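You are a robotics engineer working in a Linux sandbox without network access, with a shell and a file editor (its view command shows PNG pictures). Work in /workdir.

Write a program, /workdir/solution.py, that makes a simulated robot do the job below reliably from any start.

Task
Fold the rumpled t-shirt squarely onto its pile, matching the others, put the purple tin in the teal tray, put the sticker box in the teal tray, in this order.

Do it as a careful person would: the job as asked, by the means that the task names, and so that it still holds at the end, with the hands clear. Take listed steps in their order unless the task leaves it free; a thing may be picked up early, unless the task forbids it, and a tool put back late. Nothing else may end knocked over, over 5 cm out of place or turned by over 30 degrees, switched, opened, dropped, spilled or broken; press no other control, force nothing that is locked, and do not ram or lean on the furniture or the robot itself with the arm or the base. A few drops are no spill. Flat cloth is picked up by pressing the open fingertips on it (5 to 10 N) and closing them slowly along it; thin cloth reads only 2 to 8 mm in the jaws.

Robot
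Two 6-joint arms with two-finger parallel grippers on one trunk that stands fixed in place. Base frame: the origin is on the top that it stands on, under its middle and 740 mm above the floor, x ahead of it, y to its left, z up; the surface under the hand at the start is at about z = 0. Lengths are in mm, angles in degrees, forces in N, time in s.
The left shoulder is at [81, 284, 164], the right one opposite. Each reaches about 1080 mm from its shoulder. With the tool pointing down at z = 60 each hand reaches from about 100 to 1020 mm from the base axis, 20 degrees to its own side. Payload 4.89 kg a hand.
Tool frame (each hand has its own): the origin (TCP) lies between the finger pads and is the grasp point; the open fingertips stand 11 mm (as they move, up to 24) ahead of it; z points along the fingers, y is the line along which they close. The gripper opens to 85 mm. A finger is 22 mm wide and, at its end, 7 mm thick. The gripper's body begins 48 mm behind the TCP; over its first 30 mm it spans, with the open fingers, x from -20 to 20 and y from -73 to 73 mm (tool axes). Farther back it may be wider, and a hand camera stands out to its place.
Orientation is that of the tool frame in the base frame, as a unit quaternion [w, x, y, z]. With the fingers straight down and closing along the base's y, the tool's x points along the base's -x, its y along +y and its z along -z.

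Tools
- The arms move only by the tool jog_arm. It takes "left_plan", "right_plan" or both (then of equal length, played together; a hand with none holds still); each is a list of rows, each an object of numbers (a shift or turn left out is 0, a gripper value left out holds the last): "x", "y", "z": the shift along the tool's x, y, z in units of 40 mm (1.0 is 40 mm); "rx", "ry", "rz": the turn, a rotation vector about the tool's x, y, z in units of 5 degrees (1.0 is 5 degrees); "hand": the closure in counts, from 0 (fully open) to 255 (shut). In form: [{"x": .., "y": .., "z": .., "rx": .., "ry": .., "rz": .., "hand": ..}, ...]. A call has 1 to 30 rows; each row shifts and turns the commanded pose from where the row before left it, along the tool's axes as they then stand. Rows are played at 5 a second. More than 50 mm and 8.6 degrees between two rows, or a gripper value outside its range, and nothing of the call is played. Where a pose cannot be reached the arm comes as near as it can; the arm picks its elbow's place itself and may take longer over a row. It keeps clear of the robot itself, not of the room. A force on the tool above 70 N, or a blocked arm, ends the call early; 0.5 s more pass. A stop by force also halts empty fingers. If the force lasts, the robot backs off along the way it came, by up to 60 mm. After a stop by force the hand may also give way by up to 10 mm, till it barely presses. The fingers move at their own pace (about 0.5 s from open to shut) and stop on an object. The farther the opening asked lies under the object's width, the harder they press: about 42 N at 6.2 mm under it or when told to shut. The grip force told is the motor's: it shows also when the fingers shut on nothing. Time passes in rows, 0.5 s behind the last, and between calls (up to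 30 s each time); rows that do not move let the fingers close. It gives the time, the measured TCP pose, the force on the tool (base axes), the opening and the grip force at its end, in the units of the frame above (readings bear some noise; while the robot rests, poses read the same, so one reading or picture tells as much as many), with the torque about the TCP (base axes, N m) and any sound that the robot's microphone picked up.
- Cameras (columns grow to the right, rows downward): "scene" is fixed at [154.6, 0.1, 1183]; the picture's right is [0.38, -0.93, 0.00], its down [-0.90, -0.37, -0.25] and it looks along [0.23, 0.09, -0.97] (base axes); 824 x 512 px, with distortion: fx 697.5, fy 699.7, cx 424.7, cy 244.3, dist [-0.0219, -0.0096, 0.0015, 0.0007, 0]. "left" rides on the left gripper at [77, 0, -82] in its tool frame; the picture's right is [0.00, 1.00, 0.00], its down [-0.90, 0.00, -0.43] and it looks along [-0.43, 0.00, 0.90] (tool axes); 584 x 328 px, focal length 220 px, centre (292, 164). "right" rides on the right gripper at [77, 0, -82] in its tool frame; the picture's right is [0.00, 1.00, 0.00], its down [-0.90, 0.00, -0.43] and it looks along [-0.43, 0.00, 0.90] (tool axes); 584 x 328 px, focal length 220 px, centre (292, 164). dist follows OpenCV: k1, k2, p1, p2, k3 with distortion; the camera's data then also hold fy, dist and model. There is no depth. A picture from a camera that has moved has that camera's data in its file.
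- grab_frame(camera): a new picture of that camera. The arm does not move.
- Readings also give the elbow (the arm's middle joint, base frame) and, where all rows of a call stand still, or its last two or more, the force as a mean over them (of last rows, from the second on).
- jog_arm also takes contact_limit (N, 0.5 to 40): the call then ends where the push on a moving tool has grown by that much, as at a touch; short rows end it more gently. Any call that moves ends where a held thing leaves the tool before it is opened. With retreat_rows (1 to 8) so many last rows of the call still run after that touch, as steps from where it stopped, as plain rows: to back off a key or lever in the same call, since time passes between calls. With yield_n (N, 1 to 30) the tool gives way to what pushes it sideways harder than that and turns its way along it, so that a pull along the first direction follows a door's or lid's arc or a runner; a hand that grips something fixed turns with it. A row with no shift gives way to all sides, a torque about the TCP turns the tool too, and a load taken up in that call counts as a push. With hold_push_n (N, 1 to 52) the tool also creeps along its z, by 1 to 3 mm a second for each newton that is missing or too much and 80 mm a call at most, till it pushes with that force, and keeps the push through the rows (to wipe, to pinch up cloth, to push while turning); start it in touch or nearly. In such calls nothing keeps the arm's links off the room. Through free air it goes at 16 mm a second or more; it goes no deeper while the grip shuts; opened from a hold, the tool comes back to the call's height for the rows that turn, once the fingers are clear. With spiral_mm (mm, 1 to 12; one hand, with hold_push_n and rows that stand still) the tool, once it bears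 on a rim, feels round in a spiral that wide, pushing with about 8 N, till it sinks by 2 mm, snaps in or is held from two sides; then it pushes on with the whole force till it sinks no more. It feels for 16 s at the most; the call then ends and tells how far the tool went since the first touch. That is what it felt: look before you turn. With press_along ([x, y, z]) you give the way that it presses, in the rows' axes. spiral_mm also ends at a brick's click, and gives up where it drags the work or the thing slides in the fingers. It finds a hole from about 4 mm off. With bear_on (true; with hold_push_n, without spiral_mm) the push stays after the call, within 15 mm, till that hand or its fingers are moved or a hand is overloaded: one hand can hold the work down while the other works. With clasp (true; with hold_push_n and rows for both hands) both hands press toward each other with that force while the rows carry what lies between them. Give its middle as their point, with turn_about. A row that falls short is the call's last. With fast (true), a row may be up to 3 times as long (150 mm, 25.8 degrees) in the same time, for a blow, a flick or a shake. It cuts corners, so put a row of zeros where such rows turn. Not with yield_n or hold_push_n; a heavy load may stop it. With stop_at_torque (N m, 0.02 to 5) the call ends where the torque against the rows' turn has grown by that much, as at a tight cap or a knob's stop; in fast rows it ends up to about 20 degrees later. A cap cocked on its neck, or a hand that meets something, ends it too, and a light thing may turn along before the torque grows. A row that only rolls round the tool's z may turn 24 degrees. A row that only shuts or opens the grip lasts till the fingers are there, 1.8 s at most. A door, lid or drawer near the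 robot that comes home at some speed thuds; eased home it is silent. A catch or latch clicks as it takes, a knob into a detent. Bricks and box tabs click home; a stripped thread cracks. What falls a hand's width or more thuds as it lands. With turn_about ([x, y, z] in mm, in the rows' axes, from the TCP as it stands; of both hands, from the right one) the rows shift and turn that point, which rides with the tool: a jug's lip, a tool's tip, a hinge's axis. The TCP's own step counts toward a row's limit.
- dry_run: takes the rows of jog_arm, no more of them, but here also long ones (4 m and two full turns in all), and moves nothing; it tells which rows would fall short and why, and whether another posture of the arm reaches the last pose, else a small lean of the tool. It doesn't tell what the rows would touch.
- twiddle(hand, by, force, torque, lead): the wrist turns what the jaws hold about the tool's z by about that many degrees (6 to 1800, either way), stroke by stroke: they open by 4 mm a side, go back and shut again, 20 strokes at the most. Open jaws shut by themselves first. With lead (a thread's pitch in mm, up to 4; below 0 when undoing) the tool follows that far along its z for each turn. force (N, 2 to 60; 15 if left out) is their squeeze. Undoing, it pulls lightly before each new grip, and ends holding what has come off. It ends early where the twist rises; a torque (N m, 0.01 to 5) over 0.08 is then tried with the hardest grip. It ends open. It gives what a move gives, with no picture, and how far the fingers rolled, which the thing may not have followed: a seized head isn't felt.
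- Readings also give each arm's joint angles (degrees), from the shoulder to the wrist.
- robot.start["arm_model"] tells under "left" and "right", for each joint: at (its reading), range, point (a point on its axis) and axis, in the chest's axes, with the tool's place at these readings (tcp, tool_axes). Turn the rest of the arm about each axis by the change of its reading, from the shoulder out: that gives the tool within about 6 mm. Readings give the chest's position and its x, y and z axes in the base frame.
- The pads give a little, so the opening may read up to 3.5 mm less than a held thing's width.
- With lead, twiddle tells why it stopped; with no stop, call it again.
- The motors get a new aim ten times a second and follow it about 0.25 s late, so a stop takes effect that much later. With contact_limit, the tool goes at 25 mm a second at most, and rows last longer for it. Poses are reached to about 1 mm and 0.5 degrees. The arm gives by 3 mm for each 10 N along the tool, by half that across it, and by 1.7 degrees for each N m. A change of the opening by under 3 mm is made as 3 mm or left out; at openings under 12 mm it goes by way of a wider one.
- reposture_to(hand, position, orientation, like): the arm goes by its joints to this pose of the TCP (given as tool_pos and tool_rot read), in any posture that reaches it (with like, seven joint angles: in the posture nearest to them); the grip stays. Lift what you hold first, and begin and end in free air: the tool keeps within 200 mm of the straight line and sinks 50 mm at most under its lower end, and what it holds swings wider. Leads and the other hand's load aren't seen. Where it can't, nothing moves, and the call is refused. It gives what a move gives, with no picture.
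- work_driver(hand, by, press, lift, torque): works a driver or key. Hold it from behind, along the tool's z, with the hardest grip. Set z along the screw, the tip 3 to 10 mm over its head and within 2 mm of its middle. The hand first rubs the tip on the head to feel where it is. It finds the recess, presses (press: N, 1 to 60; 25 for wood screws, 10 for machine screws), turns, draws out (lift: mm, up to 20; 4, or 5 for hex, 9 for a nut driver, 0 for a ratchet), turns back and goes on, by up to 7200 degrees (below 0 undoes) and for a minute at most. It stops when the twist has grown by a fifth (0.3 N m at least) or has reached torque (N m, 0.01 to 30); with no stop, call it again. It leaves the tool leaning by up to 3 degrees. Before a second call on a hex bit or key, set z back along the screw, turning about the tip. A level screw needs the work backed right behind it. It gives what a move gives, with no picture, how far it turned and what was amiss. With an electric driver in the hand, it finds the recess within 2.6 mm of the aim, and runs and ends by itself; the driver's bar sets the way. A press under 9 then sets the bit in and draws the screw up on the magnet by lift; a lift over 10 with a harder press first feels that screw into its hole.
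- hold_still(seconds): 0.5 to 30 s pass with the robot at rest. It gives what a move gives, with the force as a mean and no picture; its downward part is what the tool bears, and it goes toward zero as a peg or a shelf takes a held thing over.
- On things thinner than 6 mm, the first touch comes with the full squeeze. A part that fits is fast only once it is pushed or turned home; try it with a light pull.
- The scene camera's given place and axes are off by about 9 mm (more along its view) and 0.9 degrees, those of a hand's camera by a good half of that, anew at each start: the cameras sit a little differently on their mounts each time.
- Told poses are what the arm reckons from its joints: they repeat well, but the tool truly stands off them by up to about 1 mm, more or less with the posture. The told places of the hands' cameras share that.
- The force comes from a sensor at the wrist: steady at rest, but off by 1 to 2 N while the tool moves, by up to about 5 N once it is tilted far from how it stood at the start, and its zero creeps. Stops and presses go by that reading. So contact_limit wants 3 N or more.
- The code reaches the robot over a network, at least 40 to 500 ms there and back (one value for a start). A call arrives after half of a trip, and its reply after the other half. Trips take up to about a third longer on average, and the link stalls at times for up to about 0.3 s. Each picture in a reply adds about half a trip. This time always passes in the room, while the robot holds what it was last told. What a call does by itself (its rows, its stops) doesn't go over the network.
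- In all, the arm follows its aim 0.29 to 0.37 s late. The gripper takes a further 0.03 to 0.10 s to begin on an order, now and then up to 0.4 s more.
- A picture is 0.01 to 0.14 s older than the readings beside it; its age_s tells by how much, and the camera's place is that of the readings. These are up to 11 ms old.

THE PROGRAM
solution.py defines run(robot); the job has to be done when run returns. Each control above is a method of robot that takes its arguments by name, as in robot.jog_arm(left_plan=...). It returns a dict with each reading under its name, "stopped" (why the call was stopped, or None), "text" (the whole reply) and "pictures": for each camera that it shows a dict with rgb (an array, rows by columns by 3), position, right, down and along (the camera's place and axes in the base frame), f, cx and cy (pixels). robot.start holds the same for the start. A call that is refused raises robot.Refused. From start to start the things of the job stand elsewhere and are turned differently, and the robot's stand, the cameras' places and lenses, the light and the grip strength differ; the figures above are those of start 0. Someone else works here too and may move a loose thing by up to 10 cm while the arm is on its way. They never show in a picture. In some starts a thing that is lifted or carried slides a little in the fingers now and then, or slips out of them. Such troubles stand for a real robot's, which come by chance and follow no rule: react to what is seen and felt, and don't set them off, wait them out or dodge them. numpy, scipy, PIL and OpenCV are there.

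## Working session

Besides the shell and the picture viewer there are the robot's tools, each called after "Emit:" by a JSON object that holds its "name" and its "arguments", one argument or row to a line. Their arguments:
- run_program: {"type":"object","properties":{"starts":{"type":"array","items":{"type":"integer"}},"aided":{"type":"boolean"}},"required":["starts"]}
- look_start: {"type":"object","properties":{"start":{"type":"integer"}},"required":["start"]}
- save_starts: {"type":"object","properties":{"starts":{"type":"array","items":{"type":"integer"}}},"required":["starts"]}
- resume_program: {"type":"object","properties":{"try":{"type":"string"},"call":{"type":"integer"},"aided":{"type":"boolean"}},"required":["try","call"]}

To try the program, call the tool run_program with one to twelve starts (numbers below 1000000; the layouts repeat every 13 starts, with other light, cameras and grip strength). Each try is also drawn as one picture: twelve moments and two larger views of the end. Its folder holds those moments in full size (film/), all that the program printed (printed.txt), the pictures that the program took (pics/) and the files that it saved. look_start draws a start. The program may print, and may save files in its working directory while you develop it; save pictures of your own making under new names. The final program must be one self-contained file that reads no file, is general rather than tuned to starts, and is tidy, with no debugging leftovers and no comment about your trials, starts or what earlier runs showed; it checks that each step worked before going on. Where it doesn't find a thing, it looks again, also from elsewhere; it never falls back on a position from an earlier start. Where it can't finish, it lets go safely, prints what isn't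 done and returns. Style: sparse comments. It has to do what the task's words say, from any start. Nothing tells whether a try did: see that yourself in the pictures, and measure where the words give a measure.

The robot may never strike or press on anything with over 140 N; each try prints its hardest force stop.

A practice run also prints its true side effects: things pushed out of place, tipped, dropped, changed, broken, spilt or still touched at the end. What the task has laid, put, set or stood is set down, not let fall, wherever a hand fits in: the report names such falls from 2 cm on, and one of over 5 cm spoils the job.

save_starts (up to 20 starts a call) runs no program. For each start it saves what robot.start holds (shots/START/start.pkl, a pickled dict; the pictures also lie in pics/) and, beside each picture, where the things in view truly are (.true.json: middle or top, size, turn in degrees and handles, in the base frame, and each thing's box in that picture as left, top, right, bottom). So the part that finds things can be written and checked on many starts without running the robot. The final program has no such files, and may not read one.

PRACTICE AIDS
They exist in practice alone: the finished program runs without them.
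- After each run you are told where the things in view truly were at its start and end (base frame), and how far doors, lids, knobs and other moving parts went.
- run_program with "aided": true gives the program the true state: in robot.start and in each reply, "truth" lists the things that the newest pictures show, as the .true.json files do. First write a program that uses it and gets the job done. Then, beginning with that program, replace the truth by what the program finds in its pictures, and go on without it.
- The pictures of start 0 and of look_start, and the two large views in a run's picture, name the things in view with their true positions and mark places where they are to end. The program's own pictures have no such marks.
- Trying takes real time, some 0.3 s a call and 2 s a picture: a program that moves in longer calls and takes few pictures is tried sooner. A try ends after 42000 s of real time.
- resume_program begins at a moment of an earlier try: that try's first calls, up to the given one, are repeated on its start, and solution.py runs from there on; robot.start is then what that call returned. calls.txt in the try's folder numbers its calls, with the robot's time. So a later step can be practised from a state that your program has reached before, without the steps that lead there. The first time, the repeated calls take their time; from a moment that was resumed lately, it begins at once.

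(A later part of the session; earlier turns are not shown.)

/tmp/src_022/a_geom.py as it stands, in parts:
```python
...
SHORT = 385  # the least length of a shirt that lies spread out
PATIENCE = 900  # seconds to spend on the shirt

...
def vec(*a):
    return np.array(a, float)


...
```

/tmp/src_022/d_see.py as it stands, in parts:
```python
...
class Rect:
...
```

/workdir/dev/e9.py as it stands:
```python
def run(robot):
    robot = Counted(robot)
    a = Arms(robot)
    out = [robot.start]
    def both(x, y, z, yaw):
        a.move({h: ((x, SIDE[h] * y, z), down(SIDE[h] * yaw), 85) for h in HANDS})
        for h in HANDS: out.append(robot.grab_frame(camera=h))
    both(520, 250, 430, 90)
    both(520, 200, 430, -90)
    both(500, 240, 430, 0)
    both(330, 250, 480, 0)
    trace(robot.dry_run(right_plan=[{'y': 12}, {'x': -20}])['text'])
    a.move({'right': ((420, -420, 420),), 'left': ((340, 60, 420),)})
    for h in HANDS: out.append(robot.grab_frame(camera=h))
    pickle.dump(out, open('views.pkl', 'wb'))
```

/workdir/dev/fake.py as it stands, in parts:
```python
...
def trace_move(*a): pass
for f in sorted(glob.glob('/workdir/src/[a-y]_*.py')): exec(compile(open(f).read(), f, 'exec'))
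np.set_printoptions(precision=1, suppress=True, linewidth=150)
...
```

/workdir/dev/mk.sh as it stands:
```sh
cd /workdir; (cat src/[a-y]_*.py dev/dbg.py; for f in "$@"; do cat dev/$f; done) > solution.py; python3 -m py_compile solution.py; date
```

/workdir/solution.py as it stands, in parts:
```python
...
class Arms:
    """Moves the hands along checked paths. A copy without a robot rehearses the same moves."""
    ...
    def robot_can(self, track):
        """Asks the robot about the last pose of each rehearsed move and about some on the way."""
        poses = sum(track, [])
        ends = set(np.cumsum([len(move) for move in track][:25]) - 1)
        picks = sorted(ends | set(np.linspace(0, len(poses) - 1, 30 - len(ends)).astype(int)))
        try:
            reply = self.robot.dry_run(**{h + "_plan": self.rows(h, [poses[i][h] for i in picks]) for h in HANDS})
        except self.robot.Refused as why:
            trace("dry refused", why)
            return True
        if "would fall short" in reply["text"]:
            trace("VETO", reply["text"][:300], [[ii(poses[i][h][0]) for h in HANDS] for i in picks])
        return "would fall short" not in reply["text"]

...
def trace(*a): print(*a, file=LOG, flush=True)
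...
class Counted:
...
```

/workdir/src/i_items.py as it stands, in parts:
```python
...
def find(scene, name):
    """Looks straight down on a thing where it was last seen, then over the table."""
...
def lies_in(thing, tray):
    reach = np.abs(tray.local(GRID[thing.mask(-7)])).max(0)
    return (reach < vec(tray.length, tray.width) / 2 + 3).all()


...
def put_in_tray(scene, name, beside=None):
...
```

```bash
cd /workdir; cat src/g_unfold.py src/h_fold.py
```

```text
def both_ways(p, q):
    """The two ways to give two places to the hands, the uncrossed one first."""
    return sorted([dict(left=p, right=q), dict(left=q, right=p)], key=lambda grips: grips["right"][1] - grips["left"][1])


def hands_for(p):
    return HANDS if p[1] > 0 else HANDS[::-1]


def ways_across(scene, height, overshoots):
    for overshoot, way, run in itertools.product(overshoots, (-1, 1) if scene.middle >= 0 else (1, -1), (height, height - 70)):
        end = np.clip(scene.middle + way * overshoot, scene.right + 50, scene.left - 50)
        start = np.clip(end - way * run, scene.right + 25, scene.left - 25)
        if abs(end - start) > 240:
            yield from ((vec(420, start), vec(420, end), after) for after in (180, 0)[::-way])


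def ways_along(scene):
    return [(vec(scene.far - start, scene.middle + aside), vec(end, scene.middle + aside), 90) for aside in (0, -30) for start, end in ((30, 240), (70, 280))]


def drag_heap(scene, shirt):
    """Takes the heap by its topmost fold and draws it out towards the robot."""
    start, end = vec(580, scene.middle), vec(280, scene.middle)

    def drag(a, h):
        travel(a, {h: (vec(*shirt.centre, 190), down(), 50)})
        for z in (75, 55, 38):
            a.move({h: ((*shirt.centre, z), None, 50)})
            a.move({h: (None, None, 0)})
            if a.holds(h):
                return trail(a, [h], start, end, 320)
        raise Trouble("no cloth in the fingers")

    scene.a.first([partial(drag, h=h) for h in hands_for(shirt.centre)])
    return [end]


def hang_out(a, scene, h):
    """Hangs the shirt from one hand and trails it out, so that its lowest point lies farthest."""
    park(a, OTHER[h])
    trail(a, [h], vec(scene.far - 70, scene.middle), vec(195, scene.middle), 560)
    return [a.pos(h)[:2]]


def drag_by(scene, grips, z=0.0):
    def drag(a, h, grip):
        pinch(a, {h: (grip, down())}, z=z)
        return hang_out(a, scene, h)

    return scene.a.first([partial(drag, h=h, grip=grip) for grip in grips for h in hands_for(grip)])


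def drag_by_tip(scene, shirt, tip):
    return drag_by(scene, [shirt.inside(tip, depth) for depth in (19, 45, 70, 110)])


def drag_off_pile(scene, misses):
    grips = [scene.pile.at(x, y) for x, y in ((85, 60), (30, 30), (60, -30), (-20, 0))]
    return drag_by(scene, grips[misses % len(grips):], scene.pile.top + 14)


def lay_pair(scene, shirt, tips):
    """Stretches the shirt between two of its tips and lays it out; returns where these now lie."""
    ways = [(way, 400, 480) for way in ways_across(scene, 400, (170, 110))] + [(way, 490, 340) for way in ways_along(scene)]
    return scene.a.first([partial(lay_by_two, grips=grips, way=way, height=height, span=span)
                          for depth in (19, 45) for way, height, span in ways
                          for grips in both_ways(*(shirt.inside(tip, depth) for tip in tips))])


def lay_by_hem(scene, shirt, hem):
    """Lays the shirt face down with its hem towards the robot, or else sideways for a change of hands."""
    u = unit(hem[1] - hem[0])
    p, q = (shirt.edge_near(corner - 20 * perp(u), perp(u)) - 12 * perp(u) for corner in (hem[0] + 18 * u, hem[1] - 18 * u))
    grips = dict(left=p, right=q) if shirt.face_up(hem) else dict(left=q, right=p)
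    ways = [(grips, (vec(scene.far, scene.middle + aside), vec(250, scene.middle + aside), 90)) for aside in (0, -15, 15)]
    ways += [(grips, way) for way in ways_across(scene, 480, (110, 50)) for grips in both_ways(p, q)]
    return scene.a.first([partial(lay_by_two, grips=grips, way=way, height=505, span=298, gap=28) for grips, way in ways])


def next_pair(shirt, ends):
    """The tip that trailed farthest behind the hands, with the more pointed of the ends that they held."""
    way = shirt.away_from(ends)
    tip, end = shirt.tip(way), min(map(shirt.end_near, ends), key=lambda end: len(shirt.around(end, 60)))
    return [tip, end] if (tip - ends[0]) @ way > 130 else None


def unfold(scene, stage, ends):
    """Works the shirt into lying flat and face down; returns it with the frame of its body."""
    pairs, hems, near_misses, stuck = 0, 0, 0, 0
    for attempt in itertools.takewhile(lambda _: scene.a.last["clock"] < PATIENCE, itertools.count()):
        try:
            shirt = stage != "piled" and scene.shirt()
            hem = shirt and stuck < 2 and stage != "folded" and shirt.hem()
            trace("STAGE", attempt, stage, "area", shirt and shirt.area, "hem", hem and [ii(p) for p in hem], "up", hem and shirt.face_up(hem), "L", hem and round(shirt.depths(hem).max()))
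            tucked = stage == "hemmed" and hem and norm(hem[1] - hem[0]) < 285
            if hem and not shirt.face_up(hem) and shirt.away_from(hem)[0] > 0.97 and norm((hem[0] + hem[1]) / 2 - (240, scene.middle)) < 50:
                body = shirt.spread(hem, min(near_misses / 2, 1))
                if body:
                    return shirt, body
                near_misses += 1
                tucked = tucked or stage == "hemmed" and shirt.depths(hem).max() < SHORT + 5
            pair = shirt and stage == "laid" and pairs < 4 and next_pair(shirt, ends)
            if not shirt:
                stage, ends = "drawn", drag_off_pile(scene, stuck)
            elif hem and hems < 4 and not tucked:
                stage, ends, hems = "hemmed", lay_by_hem(scene, shirt, hem), hems + 1
            elif stage == "hemmed":
                stage, ends, hems = "laid", lay_pair(scene, shirt, shirt.sleeves(ends)), 0
            elif pair:
                stage, ends, pairs = "laid", lay_pair(scene, shirt, pair), pairs + 1
            elif stage == "hung":
                stage, ends, pairs = "laid", lay_pair(scene, shirt, [shirt.end_near(ends[0]), shirt.farthest(ends[0])]), 0
            elif stage == "drawn":
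                stage, ends, hems = "hung", drag_by_tip(scene, shirt, shirt.farthest(ends[0])), 0
            elif stage == "heap" and shirt.area < 33000 and not stuck:
                stage, ends = "drawn", drag_heap(scene, shirt)
            else:
                stage, ends = "drawn", drag_by_tip(scene, shirt, shirt.tip(bearing(137 * attempt)))
            stuck = 0
        except Trouble as why:
            trace("TROUBLE", why)
            stuck += 1
            stage, ends = let_go(scene) or ((stage, ends) if stuck == 1 and ends else ("heap", []))
            if stuck > 5:
                raise
    raise Trouble("the shirt would not lie flat")


def let_go(scene):
    """Lays down in the free lane whatever cloth is still held; then tells the stage reached and where the hands let go."""
    a = scene.a
    hands = [h for h in HANDS if 0.4 < a.opening[h] < 18]
    if not hands:
        return rise(a, HANDS, 150)
    centre = np.mean([a.pos(h) for h in hands], 0)
    ways = [[vec(0, 0, max(330 - centre[2], 0)), vec(470, scene.middle, 330) - centre, vec(400, scene.middle, 40) - centre],
            [vec(0, 0, 45 + a.height(centre[None, :2])[0] - centre[2])], [np.zeros(3)]]

    def set_down(a, shifts):
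        for h in HANDS:
            if h not in hands:
                park(a, h)
        a.move(*[{h: (a.pos(h) + shift,) for h in hands} for shift in shifts])
        release(a, hands, 40)
        return "heap", []

    hang = [lambda a: ("hung", hang_out(a, scene, hands[0]))] if len(hands) == 1 and centre[2] > 200 else []
    try:
        return a.first(hang + [partial(set_down, shifts=shifts) for shifts in ways])
    except Trouble:
        a.move({h: (None, None, 40) for h in hands})
        return "heap", []
def overhang(scene, view, body, side):
    """How far out from the body's middle line the cloth lies beside the chest."""
    keep("edge", [view])
    for part in scene.loose_cloth(shares([view], 10)[0]):
        local = body.local(GRID[part])
        return (side * local[np.abs(local[:, 0] - body.length + 105) < 65, 1]).max(initial=0)
    raise Trouble("the shirt was not found")


def fold_side(scene, shirt, body, side):
    """Folds one side with its sleeve onto the back, a little farther at the hem so that this end stays hidden later."""
    local = body.local(shirt.points) * (1, side)
    edge = local[local[:, 0] < 45, 1].max()
    sleeve = local[np.abs(local[:, 0] - body.length + 98) < 12, 1].max()
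    corner = local[local[:, 1] > edge - 35, 0].min() + 15, edge - 8
    near, far = HANDS[::side]
    half, inward = scene.pile.width / 2 - 6, vec(*-side * perp(body.axis), 0)

    def turn_in(a, out, lean, wide):
        starts = {near: (*corner, half - 6), far: (body.length - 98, min(sleeve - 13, out), half)}
        fold_over(a, {h: (body.at(x, side * y), body.at(x, side * (2 * line + 11 - y)), 0) for h, (x, y, line) in starts.items()}, lean)
        release(a, [near])
        a.move({near: (vec(*body.at(body.length - 140, side * (half + wide)), 330), down(-90 * side), 85)})
        for _ in range(3 if a.robot else 0):
            excess = overhang(scene, scene.view(near), body, side) - half
            trace("EXCESS", side, round(excess, 1), "sleeve", round(sleeve), "out", out, "lean", lean)
            goal = a.pos(far) + min(1.8 * excess, 45) * inward
            draw_in = lambda a: a.move({far: (goal + (0, 0, 30),)}, {far: (goal,)}, step=25)
            if excess < 3.5 or not a.holds(far) or not a.can(draw_in):
                break
            draw_in(a)
        release(a, [far])

    limit = sleeve + 7
    for _ in range(3):
        action = scene.a.choose([partial(turn_in, out=out, lean=lean, wide=wide) for out in (225, 205, 185, 165, 150, 135) if out < max(limit, 136)
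                                 for lean, wide in ((45, 10), (30, 10), (15, 10), (0, 50))])
        try:
            return action(scene.a)
        except Missed:
            limit = action.keywords["out"]
    raise Trouble("the side could not be picked up")


def measure(scene, axis):
    """The shirt and the rectangle around it, with its length along the given axis."""
    shirt = scene.shirt()
    if shirt is None:
        raise Trouble("the shirt was not found")
    rect = Rect.along(shirt.points, axis)
    trace("RECT", ii(rect.centre), round(heading(rect.axis), 1), round(rect.length), round(rect.width), round(shirt.area / rect.length / rect.width, 3), rect.edges(shirt.points).round().tolist())
    return shirt, rect


def fold_hem(scene, shirt, strip):
    """Folds the hem up towards the collar."""
    local, moves = strip.local(shirt.points), {}
    line = strip.length / 2 - scene.pile.length - 8
    for h in HANDS:
        y = SIDE[h] * ((local[local[:, 0] < 50 - strip.length / 2, 1] * SIDE[h]).max() - 14)
        x = local[np.abs(local[:, 1] - y) < 10, 0].min() + 9
        moves[h] = strip.at(x, y), strip.at(2 * line - x, y), heading(strip.axis) - 90 * SIDE[h]

    def turn_up(a, lean):
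        fold_over(a, moves, lean, z=3, land=22)
        release(a, HANDS)

    scene.a.first([partial(turn_up, lean=lean) for lean in (45, 35, 25, 10)])


def fold(scene, shirt, body):
    """Folds the flat shirt to the pile's size and returns the packet's rectangle."""
    pile = scene.pile
    fold_side(scene, shirt, body, 1)
    shirt, _ = measure(scene, body.axis)
    fold_side(scene, shirt, body, -1)
    shirt, strip = measure(scene, body.axis)
    along, left, right = strip.edges(shirt.points).T
    strip = Rect.along(shirt.points, unit(strip.axis + np.polyfit(along, (left + right) / 2, 1)[0] * perp(strip.axis)))
    trace("STRIP", round(heading(strip.axis), 1), round(strip.width))
    if strip.width > pile.width + 16 or np.median(left - right) < pile.width - 26 or shirt.area < 0.84 * strip.length * strip.width:
        raise Trouble("the sides are not folded squarely")
    fold_hem(scene, shirt, strip)
    shirt, packet = measure(scene, strip.axis)
    if packet.width > pile.width + 16 or not -18 < packet.length - pile.length < 16 or shirt.area < 0.84 * packet.length * packet.width:
        raise Trouble("the hem is not folded squarely")
    _, left, right = packet.edges(shirt.points)[0]
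    return Rect(packet.at(0, (left + right) / 2), packet.axis, packet.length, left - right)


def stack(scene, packet):
    scene.find_pile(scene.pile.mask())
    styles = [((20, 20), (45, 45), 0), ((26, 20), (60, 45), 7), ((33, 18), (75, 45), 14), ((36, 20), (80, 50), 18)]
    scene.a.first([partial(carry_to_pile, packet=packet, pile=scene.pile, splay=dict(zip(HANDS, splay)), pitch=dict(zip(HANDS, pitch)), dodge=dodge)
                   for splay, pitch, dodge in styles])


def neat_on_pile(scene):
    """Whether the shirt lies face up on the pile, even with its edges and with nothing sticking out."""
    pile = scene.pile
    views = scene.look_at_pile(pile.centre)
    keep("stacked", views)
    parts = blobs(pile_outline(views, pile.mask(80) & scene.table, pile.top + 16), 25000)
    logos = blobs(opened(pile.mask(-15) & (shares(views, pile.top + 22)[0]["cloth"] < 0.4), 3), 2000)
    if not parts or not logos or print_height(views, GRID[grown(logos[0], 10)]) < pile.top + 6:
        return False
    local, aside = pile.local(GRID[parts[0]]), pile.local(GRID[logos[0]].mean(0))[1]
    over = np.array([local.max(0), -local.min(0)]) - vec(pile.length, pile.width) / 2
    rows = np.abs(local[:, 0]) < pile.length / 2 - 25
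    bulge = [(side * local[:, 1]).max() - 2 * (side * local[rows & (side * local[:, 1] > 0), 1]).mean() for side in (1, -1)]
    trace("PILE over [[far, left], [near, right]]", over.round().tolist(), "bulge", ii(bulge), "aside", round(aside), "logo", logos[0].sum() * 4, pile.local(GRID[logos[0]].mean(0)), "top", print_height(views, GRID[grown(logos[0], 10)]) - pile.top)
    return np.abs(over).max() < 19 and np.abs(over.sum(0)).max() < 27 and max(bulge) < 11.5 and abs(aside) < 20
```

```bash
cd /workdir; cat src/i_items.py src/y_main.py; cat dev/t11.py
```

```text
TALL = {"purple tin": 18, "sticker box": 20, "teal tray": 22}
AREA = {"purple tin": 1960, "sticker box": 3150, "teal tray": 16500}
GRASP, CARRY = 25, 68  # heights of the TCP


def spot(scene, view, name):
    """The thing's rectangle where this view shows all of it."""
    top = view.top(TALL[name] * (0.9 if name == "teal tray" else 0.6))
    for part in blobs(closed(opened(top.has[name] & scene.table, 2), 8), 0.3 * AREA[name]):
        hull = filled(GRID[part])
        if 0.75 < hull.sum() * CELL ** 2 / AREA[name] < 1.5 and top.seen[grown(hull, 5)].all():
            rect = Rect.around(hull)
            rect.centre = GRID[hull].mean(0)
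            scene.seen_at[name] = rect.centre
            return rect
    return None


def find(scene, name):
    """Looks straight down on a thing where it was last seen, then over the table."""
    sweep = [(vec(x, y), 400) for y in (scene.right - 150, scene.right + 150) for x in (540, 300)]
    for _ in range(3):
        for place, z in [(scene.seen_at[name], z) for z in (230, 400) if name in scene.seen_at] + sweep:
            pose = {"right": (vec(*(place + (40, 0)), z), down(0, 8, (-1, 0)), 85)}
            if not scene.a.can(partial(travel, goals=pose)):
                continue
            view = scene.look(pose)[0]
            rect = spot(scene, view, name)
            keep(name.split()[-1], [view])
            if rect and norm(rect.centre - view.frame()[0][:2]) < 0.3 * z + 20:
                return rect, view
            if rect:
                break
    raise Trouble(f"the {name} was not found")


def lies_in(thing, tray):
    reach = np.abs(tray.local(GRID[thing.mask(-7)])).max(0)
    return (reach < vec(tray.length, tray.width) / 2 + 3).all()


def plan_grasp(thing, name, view, tray, tried):
    """The turn of the hand that leaves most room for the fingers, and the thing's size between them."""
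    clutter = opened(~view.top(10).has["table"], 3) & ~thing.mask(7)
    room = cv2.distanceTransform((~clutter).astype(np.uint8), cv2.DIST_L2, 3) * CELL
    if name == "purple tin":
        grasps = [(heading(tray.axis) + turned, thing.width, abs(turned) / 90) for turned in range(-90, 90, 15)]
    else:
        grasps = [(heading(thing.axis), thing.width, 0), (heading(thing.axis) + 90, thing.length, 5.5)]

    def score(grasp):
        yaw, size, cost = grasp
        fingers = [thing.centre + s * (size / 2 + 10) * perp(bearing(yaw)) + t * bearing(yaw) for s in (1, -1) for t in (-9, 0, 9)]
        return min(sample(room, np.array(fingers)).min(), 16) - cost - 4 * sum(abs(wrap(yaw - old, 180)) < 20 for old in tried)

    yaw, size, _ = max(grasps, key=score)
    return wrap(yaw - 30, 180) + 30, size


def pick(scene, name, thing, yaw, size):
    """Centres the hand over the thing, takes it gently and lifts it just clear of the tray."""
    a, h = scene.a, "right"
    view = scene.look({h: (vec(*thing.centre, 110), down(yaw), 85)})[0]
    keep("over", [view])
    a.note(a.robot.hold_still(seconds=0.5), [h])
    now = spot(scene, view, name)
    if not now or norm(now.centre - thing.centre) > 8 or name != "purple tin" and abs(wrap(heading(now.axis) - heading(thing.axis), 180)) > 8:
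        raise Trouble(f"the {name} has been moved")
    a.move({h: ((*now.centre, 55), None, min(size + 10, 85))})
    if not a.move({h: ((*now.centre, GRASP),)}, step=10, contact_limit=8):
        raise Trouble(f"the fingers landed on the {name}")
    for gap in np.arange(size + 1, size - 14, -3.1):
        a.move({h: (None, None, gap)})
        if a.grip(h) > 10:
            break
    else:
        raise Trouble(f"the {name} was missed")
    a.move({h: ((*now.centre, CARRY),)}, step=20)


def set_down(scene, name, place, yaw=None):
    """Carries the held thing to a place and lets go of it there, unless it meets something on the way down."""
    a, h = scene.a, "right"
    a.move({h: ((*a.pos(h)[:2], CARRY),)}, {h: ((*place, CARRY), None if yaw is None else down(yaw))}, step=25, spin=5)
    for limit in (4, 6):
        if a.pos(h)[2] > GRASP + 8:
            a.move({h: ((*place, GRASP - 6),)}, step=5, contact_limit=limit)
    if a.pos(h)[2] > GRASP + 13 and yaw is not None:
        raise Trouble(f"the {name} met something over the tray")
    a.move({h: (None, None, min(a.opening[h] + 9, 85))})
    rise(a, [h], 110)
    scene.seen_at[name] = place


def put_in_tray(scene, name, beside=None):
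    a, tried, free = scene.a, [], vec(560, scene.middle)
    for _ in range(9):
        try:
            tray, _ = find(scene, "teal tray")
            other = find(scene, beside)[0] if beside else None
            thing, view = find(scene, name)
            trace("ITEM", name, thing.centre, round(heading(thing.axis)), thing.length, thing.width, "tray", tray.centre, round(heading(tray.axis)), tray.length, tray.width)
            if lies_in(thing, tray):
                return
            yaw, size = plan_grasp(thing, name, view, tray, tried)
            tried.append(yaw)
            pick(scene, name, thing, yaw, size)
            if size > thing.width:  # held by its ends it leaves the fingers no room in the tray
                set_down(scene, name, free)
                tried = []
            else:
                along = -np.sign(tray.local(other.centre)[0]) * 37 if other else np.sign(tray.axis[1]) * 45
                set_down(scene, name, tray.at(along, 0), wrap(heading(tray.axis) - yaw, 180) + yaw)
        except Trouble as why:
            trace("TROUBLE", why)
            if a.grip("right") > 8 and a.opening["right"] > 15:
                set_down(scene, name, free)
            rise(a, ["right"], 110)
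    raise Trouble(f"the {name} would not go in the tray")
def shirt_onto_pile(scene):
    stage, ends = "heap", []
    while True:
        shirt, body = unfold(scene, stage, ends)
        try:
            stack(scene, fold(scene, shirt, body))
            if neat_on_pile(scene):
                break
            if scene.a.last["clock"] > PATIENCE - 200:
                print("Not done: the t-shirt lies on its pile, but not squarely.")
                break
            stage, ends = "piled", []
        except Trouble as why:
            trace("TROUBLE", why)
            stage, ends = let_go(scene) or ("folded", [])
    scene.heights[scene.heights <= LOW] = 0
    scene.heights[scene.pile.mask(10)] = scene.pile.top + 35


def run(robot):
    a = Arms(Counted(robot))
    steps = {"fold the t-shirt onto its pile": shirt_onto_pile,
             "put the purple tin in the teal tray": partial(put_in_tray, name="purple tin"),
             "put the sticker box in the teal tray": partial(put_in_tray, name="sticker box", beside="purple tin")}
    try:
        scene = Scene(a)
        trace("SCENE", scene.pile.centre, heading(scene.pile.axis), scene.pile.length, scene.pile.width, scene.pile.top, "lane", scene.right, scene.left, scene.middle, scene.seen_at)
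        keep_scene(scene)
        for step in list(steps):
            steps[step](scene)
            del steps[step]
        rise(a, HANDS, 300)
    except Trouble as why:
        print(f"Not done: {'; '.join(steps)} ({why}).")
exec(open('/workdir/dev/load.py').read())
import sys
VERB=len(sys.argv)>2
LOGS=[]
def trace(*a):
    LOGS.append(' '.join(map(str,a)))
def scene_for(s):
    V,T=load(s); a=ghost(s%13)
    sc=Scene.__new__(Scene); sc.a=a
    m,table,sh,seen=pickle.load(open(f'/tmp/sv{s}.pkl','rb'))
    g=globals(); g['calibrate']=lambda v,t: m
    t=T['folded orange t-shirt']
    def fp(patch):
        sc.pile=Rect(vec(*t['centre'][:2]),bearing(t['yaw']-90),222,186,54); sc.heights[sc.pile.mask(5)]=54; return True
    sc.find_pile=fp; assert sc.survey(V[:8])
    return sc,T
def home(sc): travel(sc.a,{h:(vec(450,min(sc.middle,120)+SIDE[h]*145,440),down(-90*SIDE[h]),85) for h in HANDS})
TEMPLATE=[(435,50),(415,88),(388,150),(340,215),(285,200),(290,157),(0,159)]
def synth(foot,ang,pts=None):
    pts=pts or TEMPLATE
    pts=pts+[(x,-y) for x,y in pts[::-1]]
    r=Rect(vec(*foot),bearing(ang),0,0); P=np.array([r.at(*p) for p in pts])
    m=cv2.fillPoly(np.zeros(SHAPE,np.uint8),[np.round((CORNER-P)/CELL)[:,::-1].astype(np.int32)],1)>0
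    from types import SimpleNamespace as NS
    return Shirt(m,np.zeros(SHAPE,bool),[NS(trust=np.ones(SHAPE),tint=np.zeros((*SHAPE,2)),light=np.zeros(SHAPE))])
def attempt(sc,name,f):
    del LOGS[:]; t0=time.time(); keepst=(dict(sc.a.aim),dict(sc.a.joints),dict(sc.a.opening))
    try: r=f(); home(sc); res='ok'
    except Trouble as e: res='FAIL '+str(e); r=None
    n=[l for l in LOGS if l.startswith('cannot')]
    if res!='ok' or n and VERB or len(n)>3: print(f'   {name}: {res} ({len(n)} no, {time.time()-t0:.0f}s)', [ii(x) for x in r] if isinstance(r,list) else '', ([x[7:70] for x in n[:12]] if VERB else sorted(set(x[7:50] for x in n))[:6]) if res!='ok' else '')
    sc.a.aim,sc.a.joints,sc.a.opening=keepst
if __name__=='__main__':
  for s in map(int,sys.argv[1].split(',')):
    sc,T=scene_for(s); M=sc.middle; C=M
    print(s,s%13,'lane',sc.right,sc.left,'middle',M,C,{k:ii(v) for k,v in sc.seen_at.items()})
    home(sc)
    from types import SimpleNamespace as NS
    attempt(sc,'pile view',lambda: [travel(sc.a,{"right": (vec(*(sc.pile.centre + (155, side)), 340), down(0, 30, (-1, 0)), 85)}) for side in (-70,70)] and None)
    attempt(sc,'heap',lambda: drag_heap(sc,NS(centre=vec(*T['orange t-shirt']['centre'][:2]))))
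    attempt(sc,'tip',lambda: drag_by(sc,[vec(560,C)]))
    attempt(sc,'tip near',lambda: drag_by(sc,[vec(190,C)]))
    attempt(sc,'off pile',lambda: drag_off_pile(sc,0))
    fake=NS(inside=lambda p,d:p)
    attempt(sc,'ends',lambda: lay_pair(sc,fake,[vec(200,C),vec(620,C)]))
    for sg in (1,-1):
        ways=ways_along(sc)
        for x in (200,650): attempt(sc,f'side{sg},{x}',lambda: lay_pair(sc,fake,[vec(420,M+sg*140),vec(x,np.clip(M-sg*150,sc.right+50,sc.left-50))]))
        for pr in (0,999):
            sh=synth((400,M+sg*165),-90*sg); sh.face_up=lambda hem: pr
            attempt(sc,f'hem{sg},{pr}',lambda: lay_by_hem(sc,sh,sh.hem()))
    sh=synth((238,M),0); sh.face_up=lambda hem: True
    attempt(sc,'hem wrong',lambda: lay_by_hem(sc,sh,sh.hem()))
    attempt(sc,'sleeves',lambda: lay_pair(sc,sh,[vec(560,M+190),vec(560,M-190)]))
    sh.face_up=lambda hem: False
    attempt(sc,'hem again',lambda: lay_by_hem(sc,sh,sh.hem()))
    body=sh.spread(sh.hem(),0)
    for sd in (1,-1): attempt(sc,f'fold{sd}',lambda: fold_side(sc,sh,body,sd))
    st=synth((238,M),0,[(435,57),(420,89),(0,80)])
    attempt(sc,'hemfold',lambda: fold_hem(sc,st,Rect(vec(238+217,M),vec(1,0),435,178)))
    sc.find_pile=lambda c:None
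    for x, y, half in ((350, -100, 115), (570, 40, 145), (450, -280, 145)): attempt(sc,f'look{x}',lambda: travel(sc.a,{h: (vec(x, min(M + y, 120) + SIDE[h] * half, 440), down(-90 * SIDE[h]), 85) for h in HANDS}))
    attempt(sc,"stack",lambda: stack(sc,Rect(vec(238+435-117,M),vec(1,0),234,176)))
    big=synth((238,M),0,[(435,57),(345,250),(275,208),(290,157),(0,159)])
    for sd in (1,-1): attempt(sc,f"bigfold{sd}",lambda: fold_side(sc,big,body,sd))
```

```bash
cd /workdir; python3 - <<'E'
p='src/i_items.py'; s=open(p).read()
s=s.replace('''            other = find(scene, beside)[0] if beside else None
''','''            other = find(scene, beside)[0] if beside else None
            if other and not lies_in(other, tray):
                put_in_tray(scene, beside)
                continue
''')
open(p,'w').write(s)
p='dev/t11.py'; s=open(p).read()
s=s.replace("Rect(vec(238+435-117,M),vec(1,0),234,176)","Rect(vec(238+435-113,M),vec(1,0),226,170)").replace("t['yaw']-90),222,186,54)","t['yaw']-90),228,184,48)")
open(p,'w').write(s)
E
sh dev/mk.sh; (python3 dev/t11.py 26,27,28,29,31,32 > /tmp/r1.txt 2>&1 &) ; timeout 560 python3 dev/t11.py 33,34,35,36,37,38 > /tmp/r2.txt 2>&1; sleep 15; cat /tmp/r1.txt /tmp/r2.txt | cut -c1-260
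```

```text
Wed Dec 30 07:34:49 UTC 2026
26 0 lane -168.0 400.0 middle 38.0 38.0 {'purple tin': [601, -253], 'sticker box': [595, -360], 'teal tray': [483, -275]}
   hem wrong: ok (30 no, 2s) [[277, -72], [563, -72]] 
27 1 lane -120.0 362.0 middle 52.0 52.0 {'purple tin': [585, -267], 'sticker box': [574, -360], 'teal tray': [481, -311]}
   hem wrong: ok (30 no, 2s) [[277, -58], [563, -58]] 
28 2 lane -150.0 394.0 middle 56.0 56.0 {'purple tin': [595, -187], 'sticker box': [586, -303], 'teal tray': [481, -269]}
   hem wrong: ok (30 no, 2s) [[277, -54], [563, -54]] 
   fold-1: ok (5 no, 1s)  
   bigfold-1: ok (9 no, 1s)  
29 3 lane -102.0 348.0 middle 70.0 70.0 {'purple tin': [603, -262], 'sticker box': [591, -366], 'teal tray': [485, -290]}
   hem wrong: ok (30 no, 4s) [[277, -40], [563, -40]] 
31 5 lane -118.0 338.0 middle 54.0 54.0 {'purple tin': [617, -246], 'sticker box': [592, -343], 'teal tray': [477, -313]}
   hem wrong: ok (30 no, 3s) [[277, -56], [563, -56]] 
32 6 lane -414.0 136.0 middle -129.0 -129.0 {'purple tin': [585, -453], 'sticker box': [608, -554], 'teal tray': [483, -521]}
   ends: ok (4 no, 2s) [[654, 41], [186, 41]] 
   side1,200: ok (22 no, 3s) [[654, 41], [186, 41]] 
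   side1,650: ok (22 no, 3s) [[654, 41], [186, 41]] 
   side-1,200: ok (22 no, 2s) [[654, 41], [186, 41]] 
   side-1,650: ok (22 no, 2s) [[654, 41], [186, 41]] 
   hem-1,0: ok (30 no, 2s) [[563, -20], [277, -18]] 
   hem wrong: ok (30 no, 3s) [[563, -18], [277, -20]] 
   sleeves: ok (22 no, 3s) [[654, 41], [186, 41]] 
33 7 lane -412.0 148.0 middle -117.0 -117.0 {'purple tin': [614, -447], 'sticker box': [582, -563], 'teal tray': [482, -532]}
   hem wrong: ok (30 no, 2s) [[563, -6], [277, -8]] 
34 8 lane -162.0 414.0 middle 44.0 44.0 {'purple tin': [582, -224], 'sticker box': [580, -311], 'teal tray': [484, -266]}
   hem wrong: ok (30 no, 2s) [[277, -66], [563, -66]] 
   bigfold-1: ok (9 no, 1s)  
35 9 lane -40.0 396.0 middle 132.0 132.0 {'purple tin': [608, -188], 'sticker box': [601, -313], 'teal tray': [480, -173]}
   ends: ok (4 no, 1s) [[186, 10], [654, 10]] 
   side1,200: ok (22 no, 2s) [[186, 10], [654, 10]] 
   side1,650: ok (22 no, 2s) [[186, 10], [654, 10]] 
   hem1,0: ok (30 no, 2s) [[277, 21], [563, 23]] 
   side-1,200: ok (22 no, 2s) [[186, 11], [654, 9]] 
   side-1,650: ok (22 no, 2s) [[186, 10], [654, 10]] 
   hem wrong: ok (30 no, 2s) [[277, 23], [563, 21]] 
   sleeves: ok (22 no, 2s) [[186, 10], [654, 10]] 
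36 10 lane -164.0 318.0 middle 8.0 8.0 {'purple tin': [590, -235], 'sticker box': [602, -351], 'teal tray': [475, -314]}
   hem-1,0: FAIL no way to reach it (27 no, 3s)  ['too near things at the fingers, left at [ 2', 'too near things at the fingers, right at [ ']
   hem-1,999: FAIL no way to reach it (27 no, 3s)  ['too near things at the fingers, left at [ 2', 'too near things at the fingers, right at [ ']
   hem wrong: ok (30 no, 3s) [[277, -102], [563, -102]] 
   fold-1: ok (5 no, 1s)  
   bigfold-1: ok (9 no, 2s)  
37 11 lane -134.0 398.0 middle 42.0 42.0 {'purple tin': [579, -201], 'sticker box': [607, -318], 'teal tray': [477, -282]}
   hem wrong: ok (30 no, 3s) [[277, -68], [563, -68]] 
   fold-1: ok (9 no, 2s)  
   bigfold-1: ok (13 no, 2s)  
38 12 lane -122.0 392.0 middle 50.0 50.0 {'purple tin': [588, -226], 'sticker box': [557, -353], 'teal tray': [455, -326]}
   hem wrong: ok (30 no, 3s) [[277, -60], [563, -60]] 
   bigfold-1: ok (5 no, 1s)  
```

```bash
cd /workdir; cat > dev/final.py <<'E'
"""src parts -> tidy single file without debugging calls."""
import glob, re, sys
parts = [open(p).read().strip('\n') for p in sorted(glob.glob('/workdir/src/[a-y]_*.py'))]
s = '\n\n\n'.join(parts) + '\n'
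s = s.replace('''        if "would fall short" in reply["text"]:
            trace("VETO"''', '''            trace("VETO"''')
s = re.sub(r'(?m)^ *(trace|trace_move|keep|keep_scene)\(.*\n', '', s)
s = s.replace('Arms(Counted(robot))', 'Arms(robot)')
lines = s.split('\n')
for i, l in enumerate(lines):
    if l.rstrip().endswith(' as why:'):
        ind = len(l) - len(l.lstrip()); body = []
        for m in lines[i + 1:]:
            if m.strip() and len(m) - len(m.lstrip()) <= ind: break
            body.append(m)
        if 'why' not in '\n'.join(body): lines[i] = l.replace(' as why', '')
s = '\n'.join(lines)
open(sys.argv[1] if len(sys.argv) > 1 else '/workdir/solution.py', 'w').write(s)
E
python3 dev/final.py /tmp/final.py; python3 -m py_compile /tmp/final.py; grep -nE "trace|keep\(|ii\(|Counted|truth" /tmp/final.py; python3 -m pyflakes /tmp/final.py 2>&1 | head; wc /tmp/final.py
sed -i 's/^PATIENCE = 900 /PATIENCE = 1600 /' src/a_geom.py; grep -n "^PATIENCE" src/a_geom.py; sh dev/mk.sh; cp -r src /tmp/src_023
```

```text
72:    return math.degrees(math.acos(np.clip((np.trace(R.T @ S) - 1) / 2, -1, 1)))
python3.13: No module named pyflakes
 1255  7981 60024 /tmp/final.py
19:PATIENCE = 1600  # seconds to spend on the shirt
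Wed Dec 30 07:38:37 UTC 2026
```

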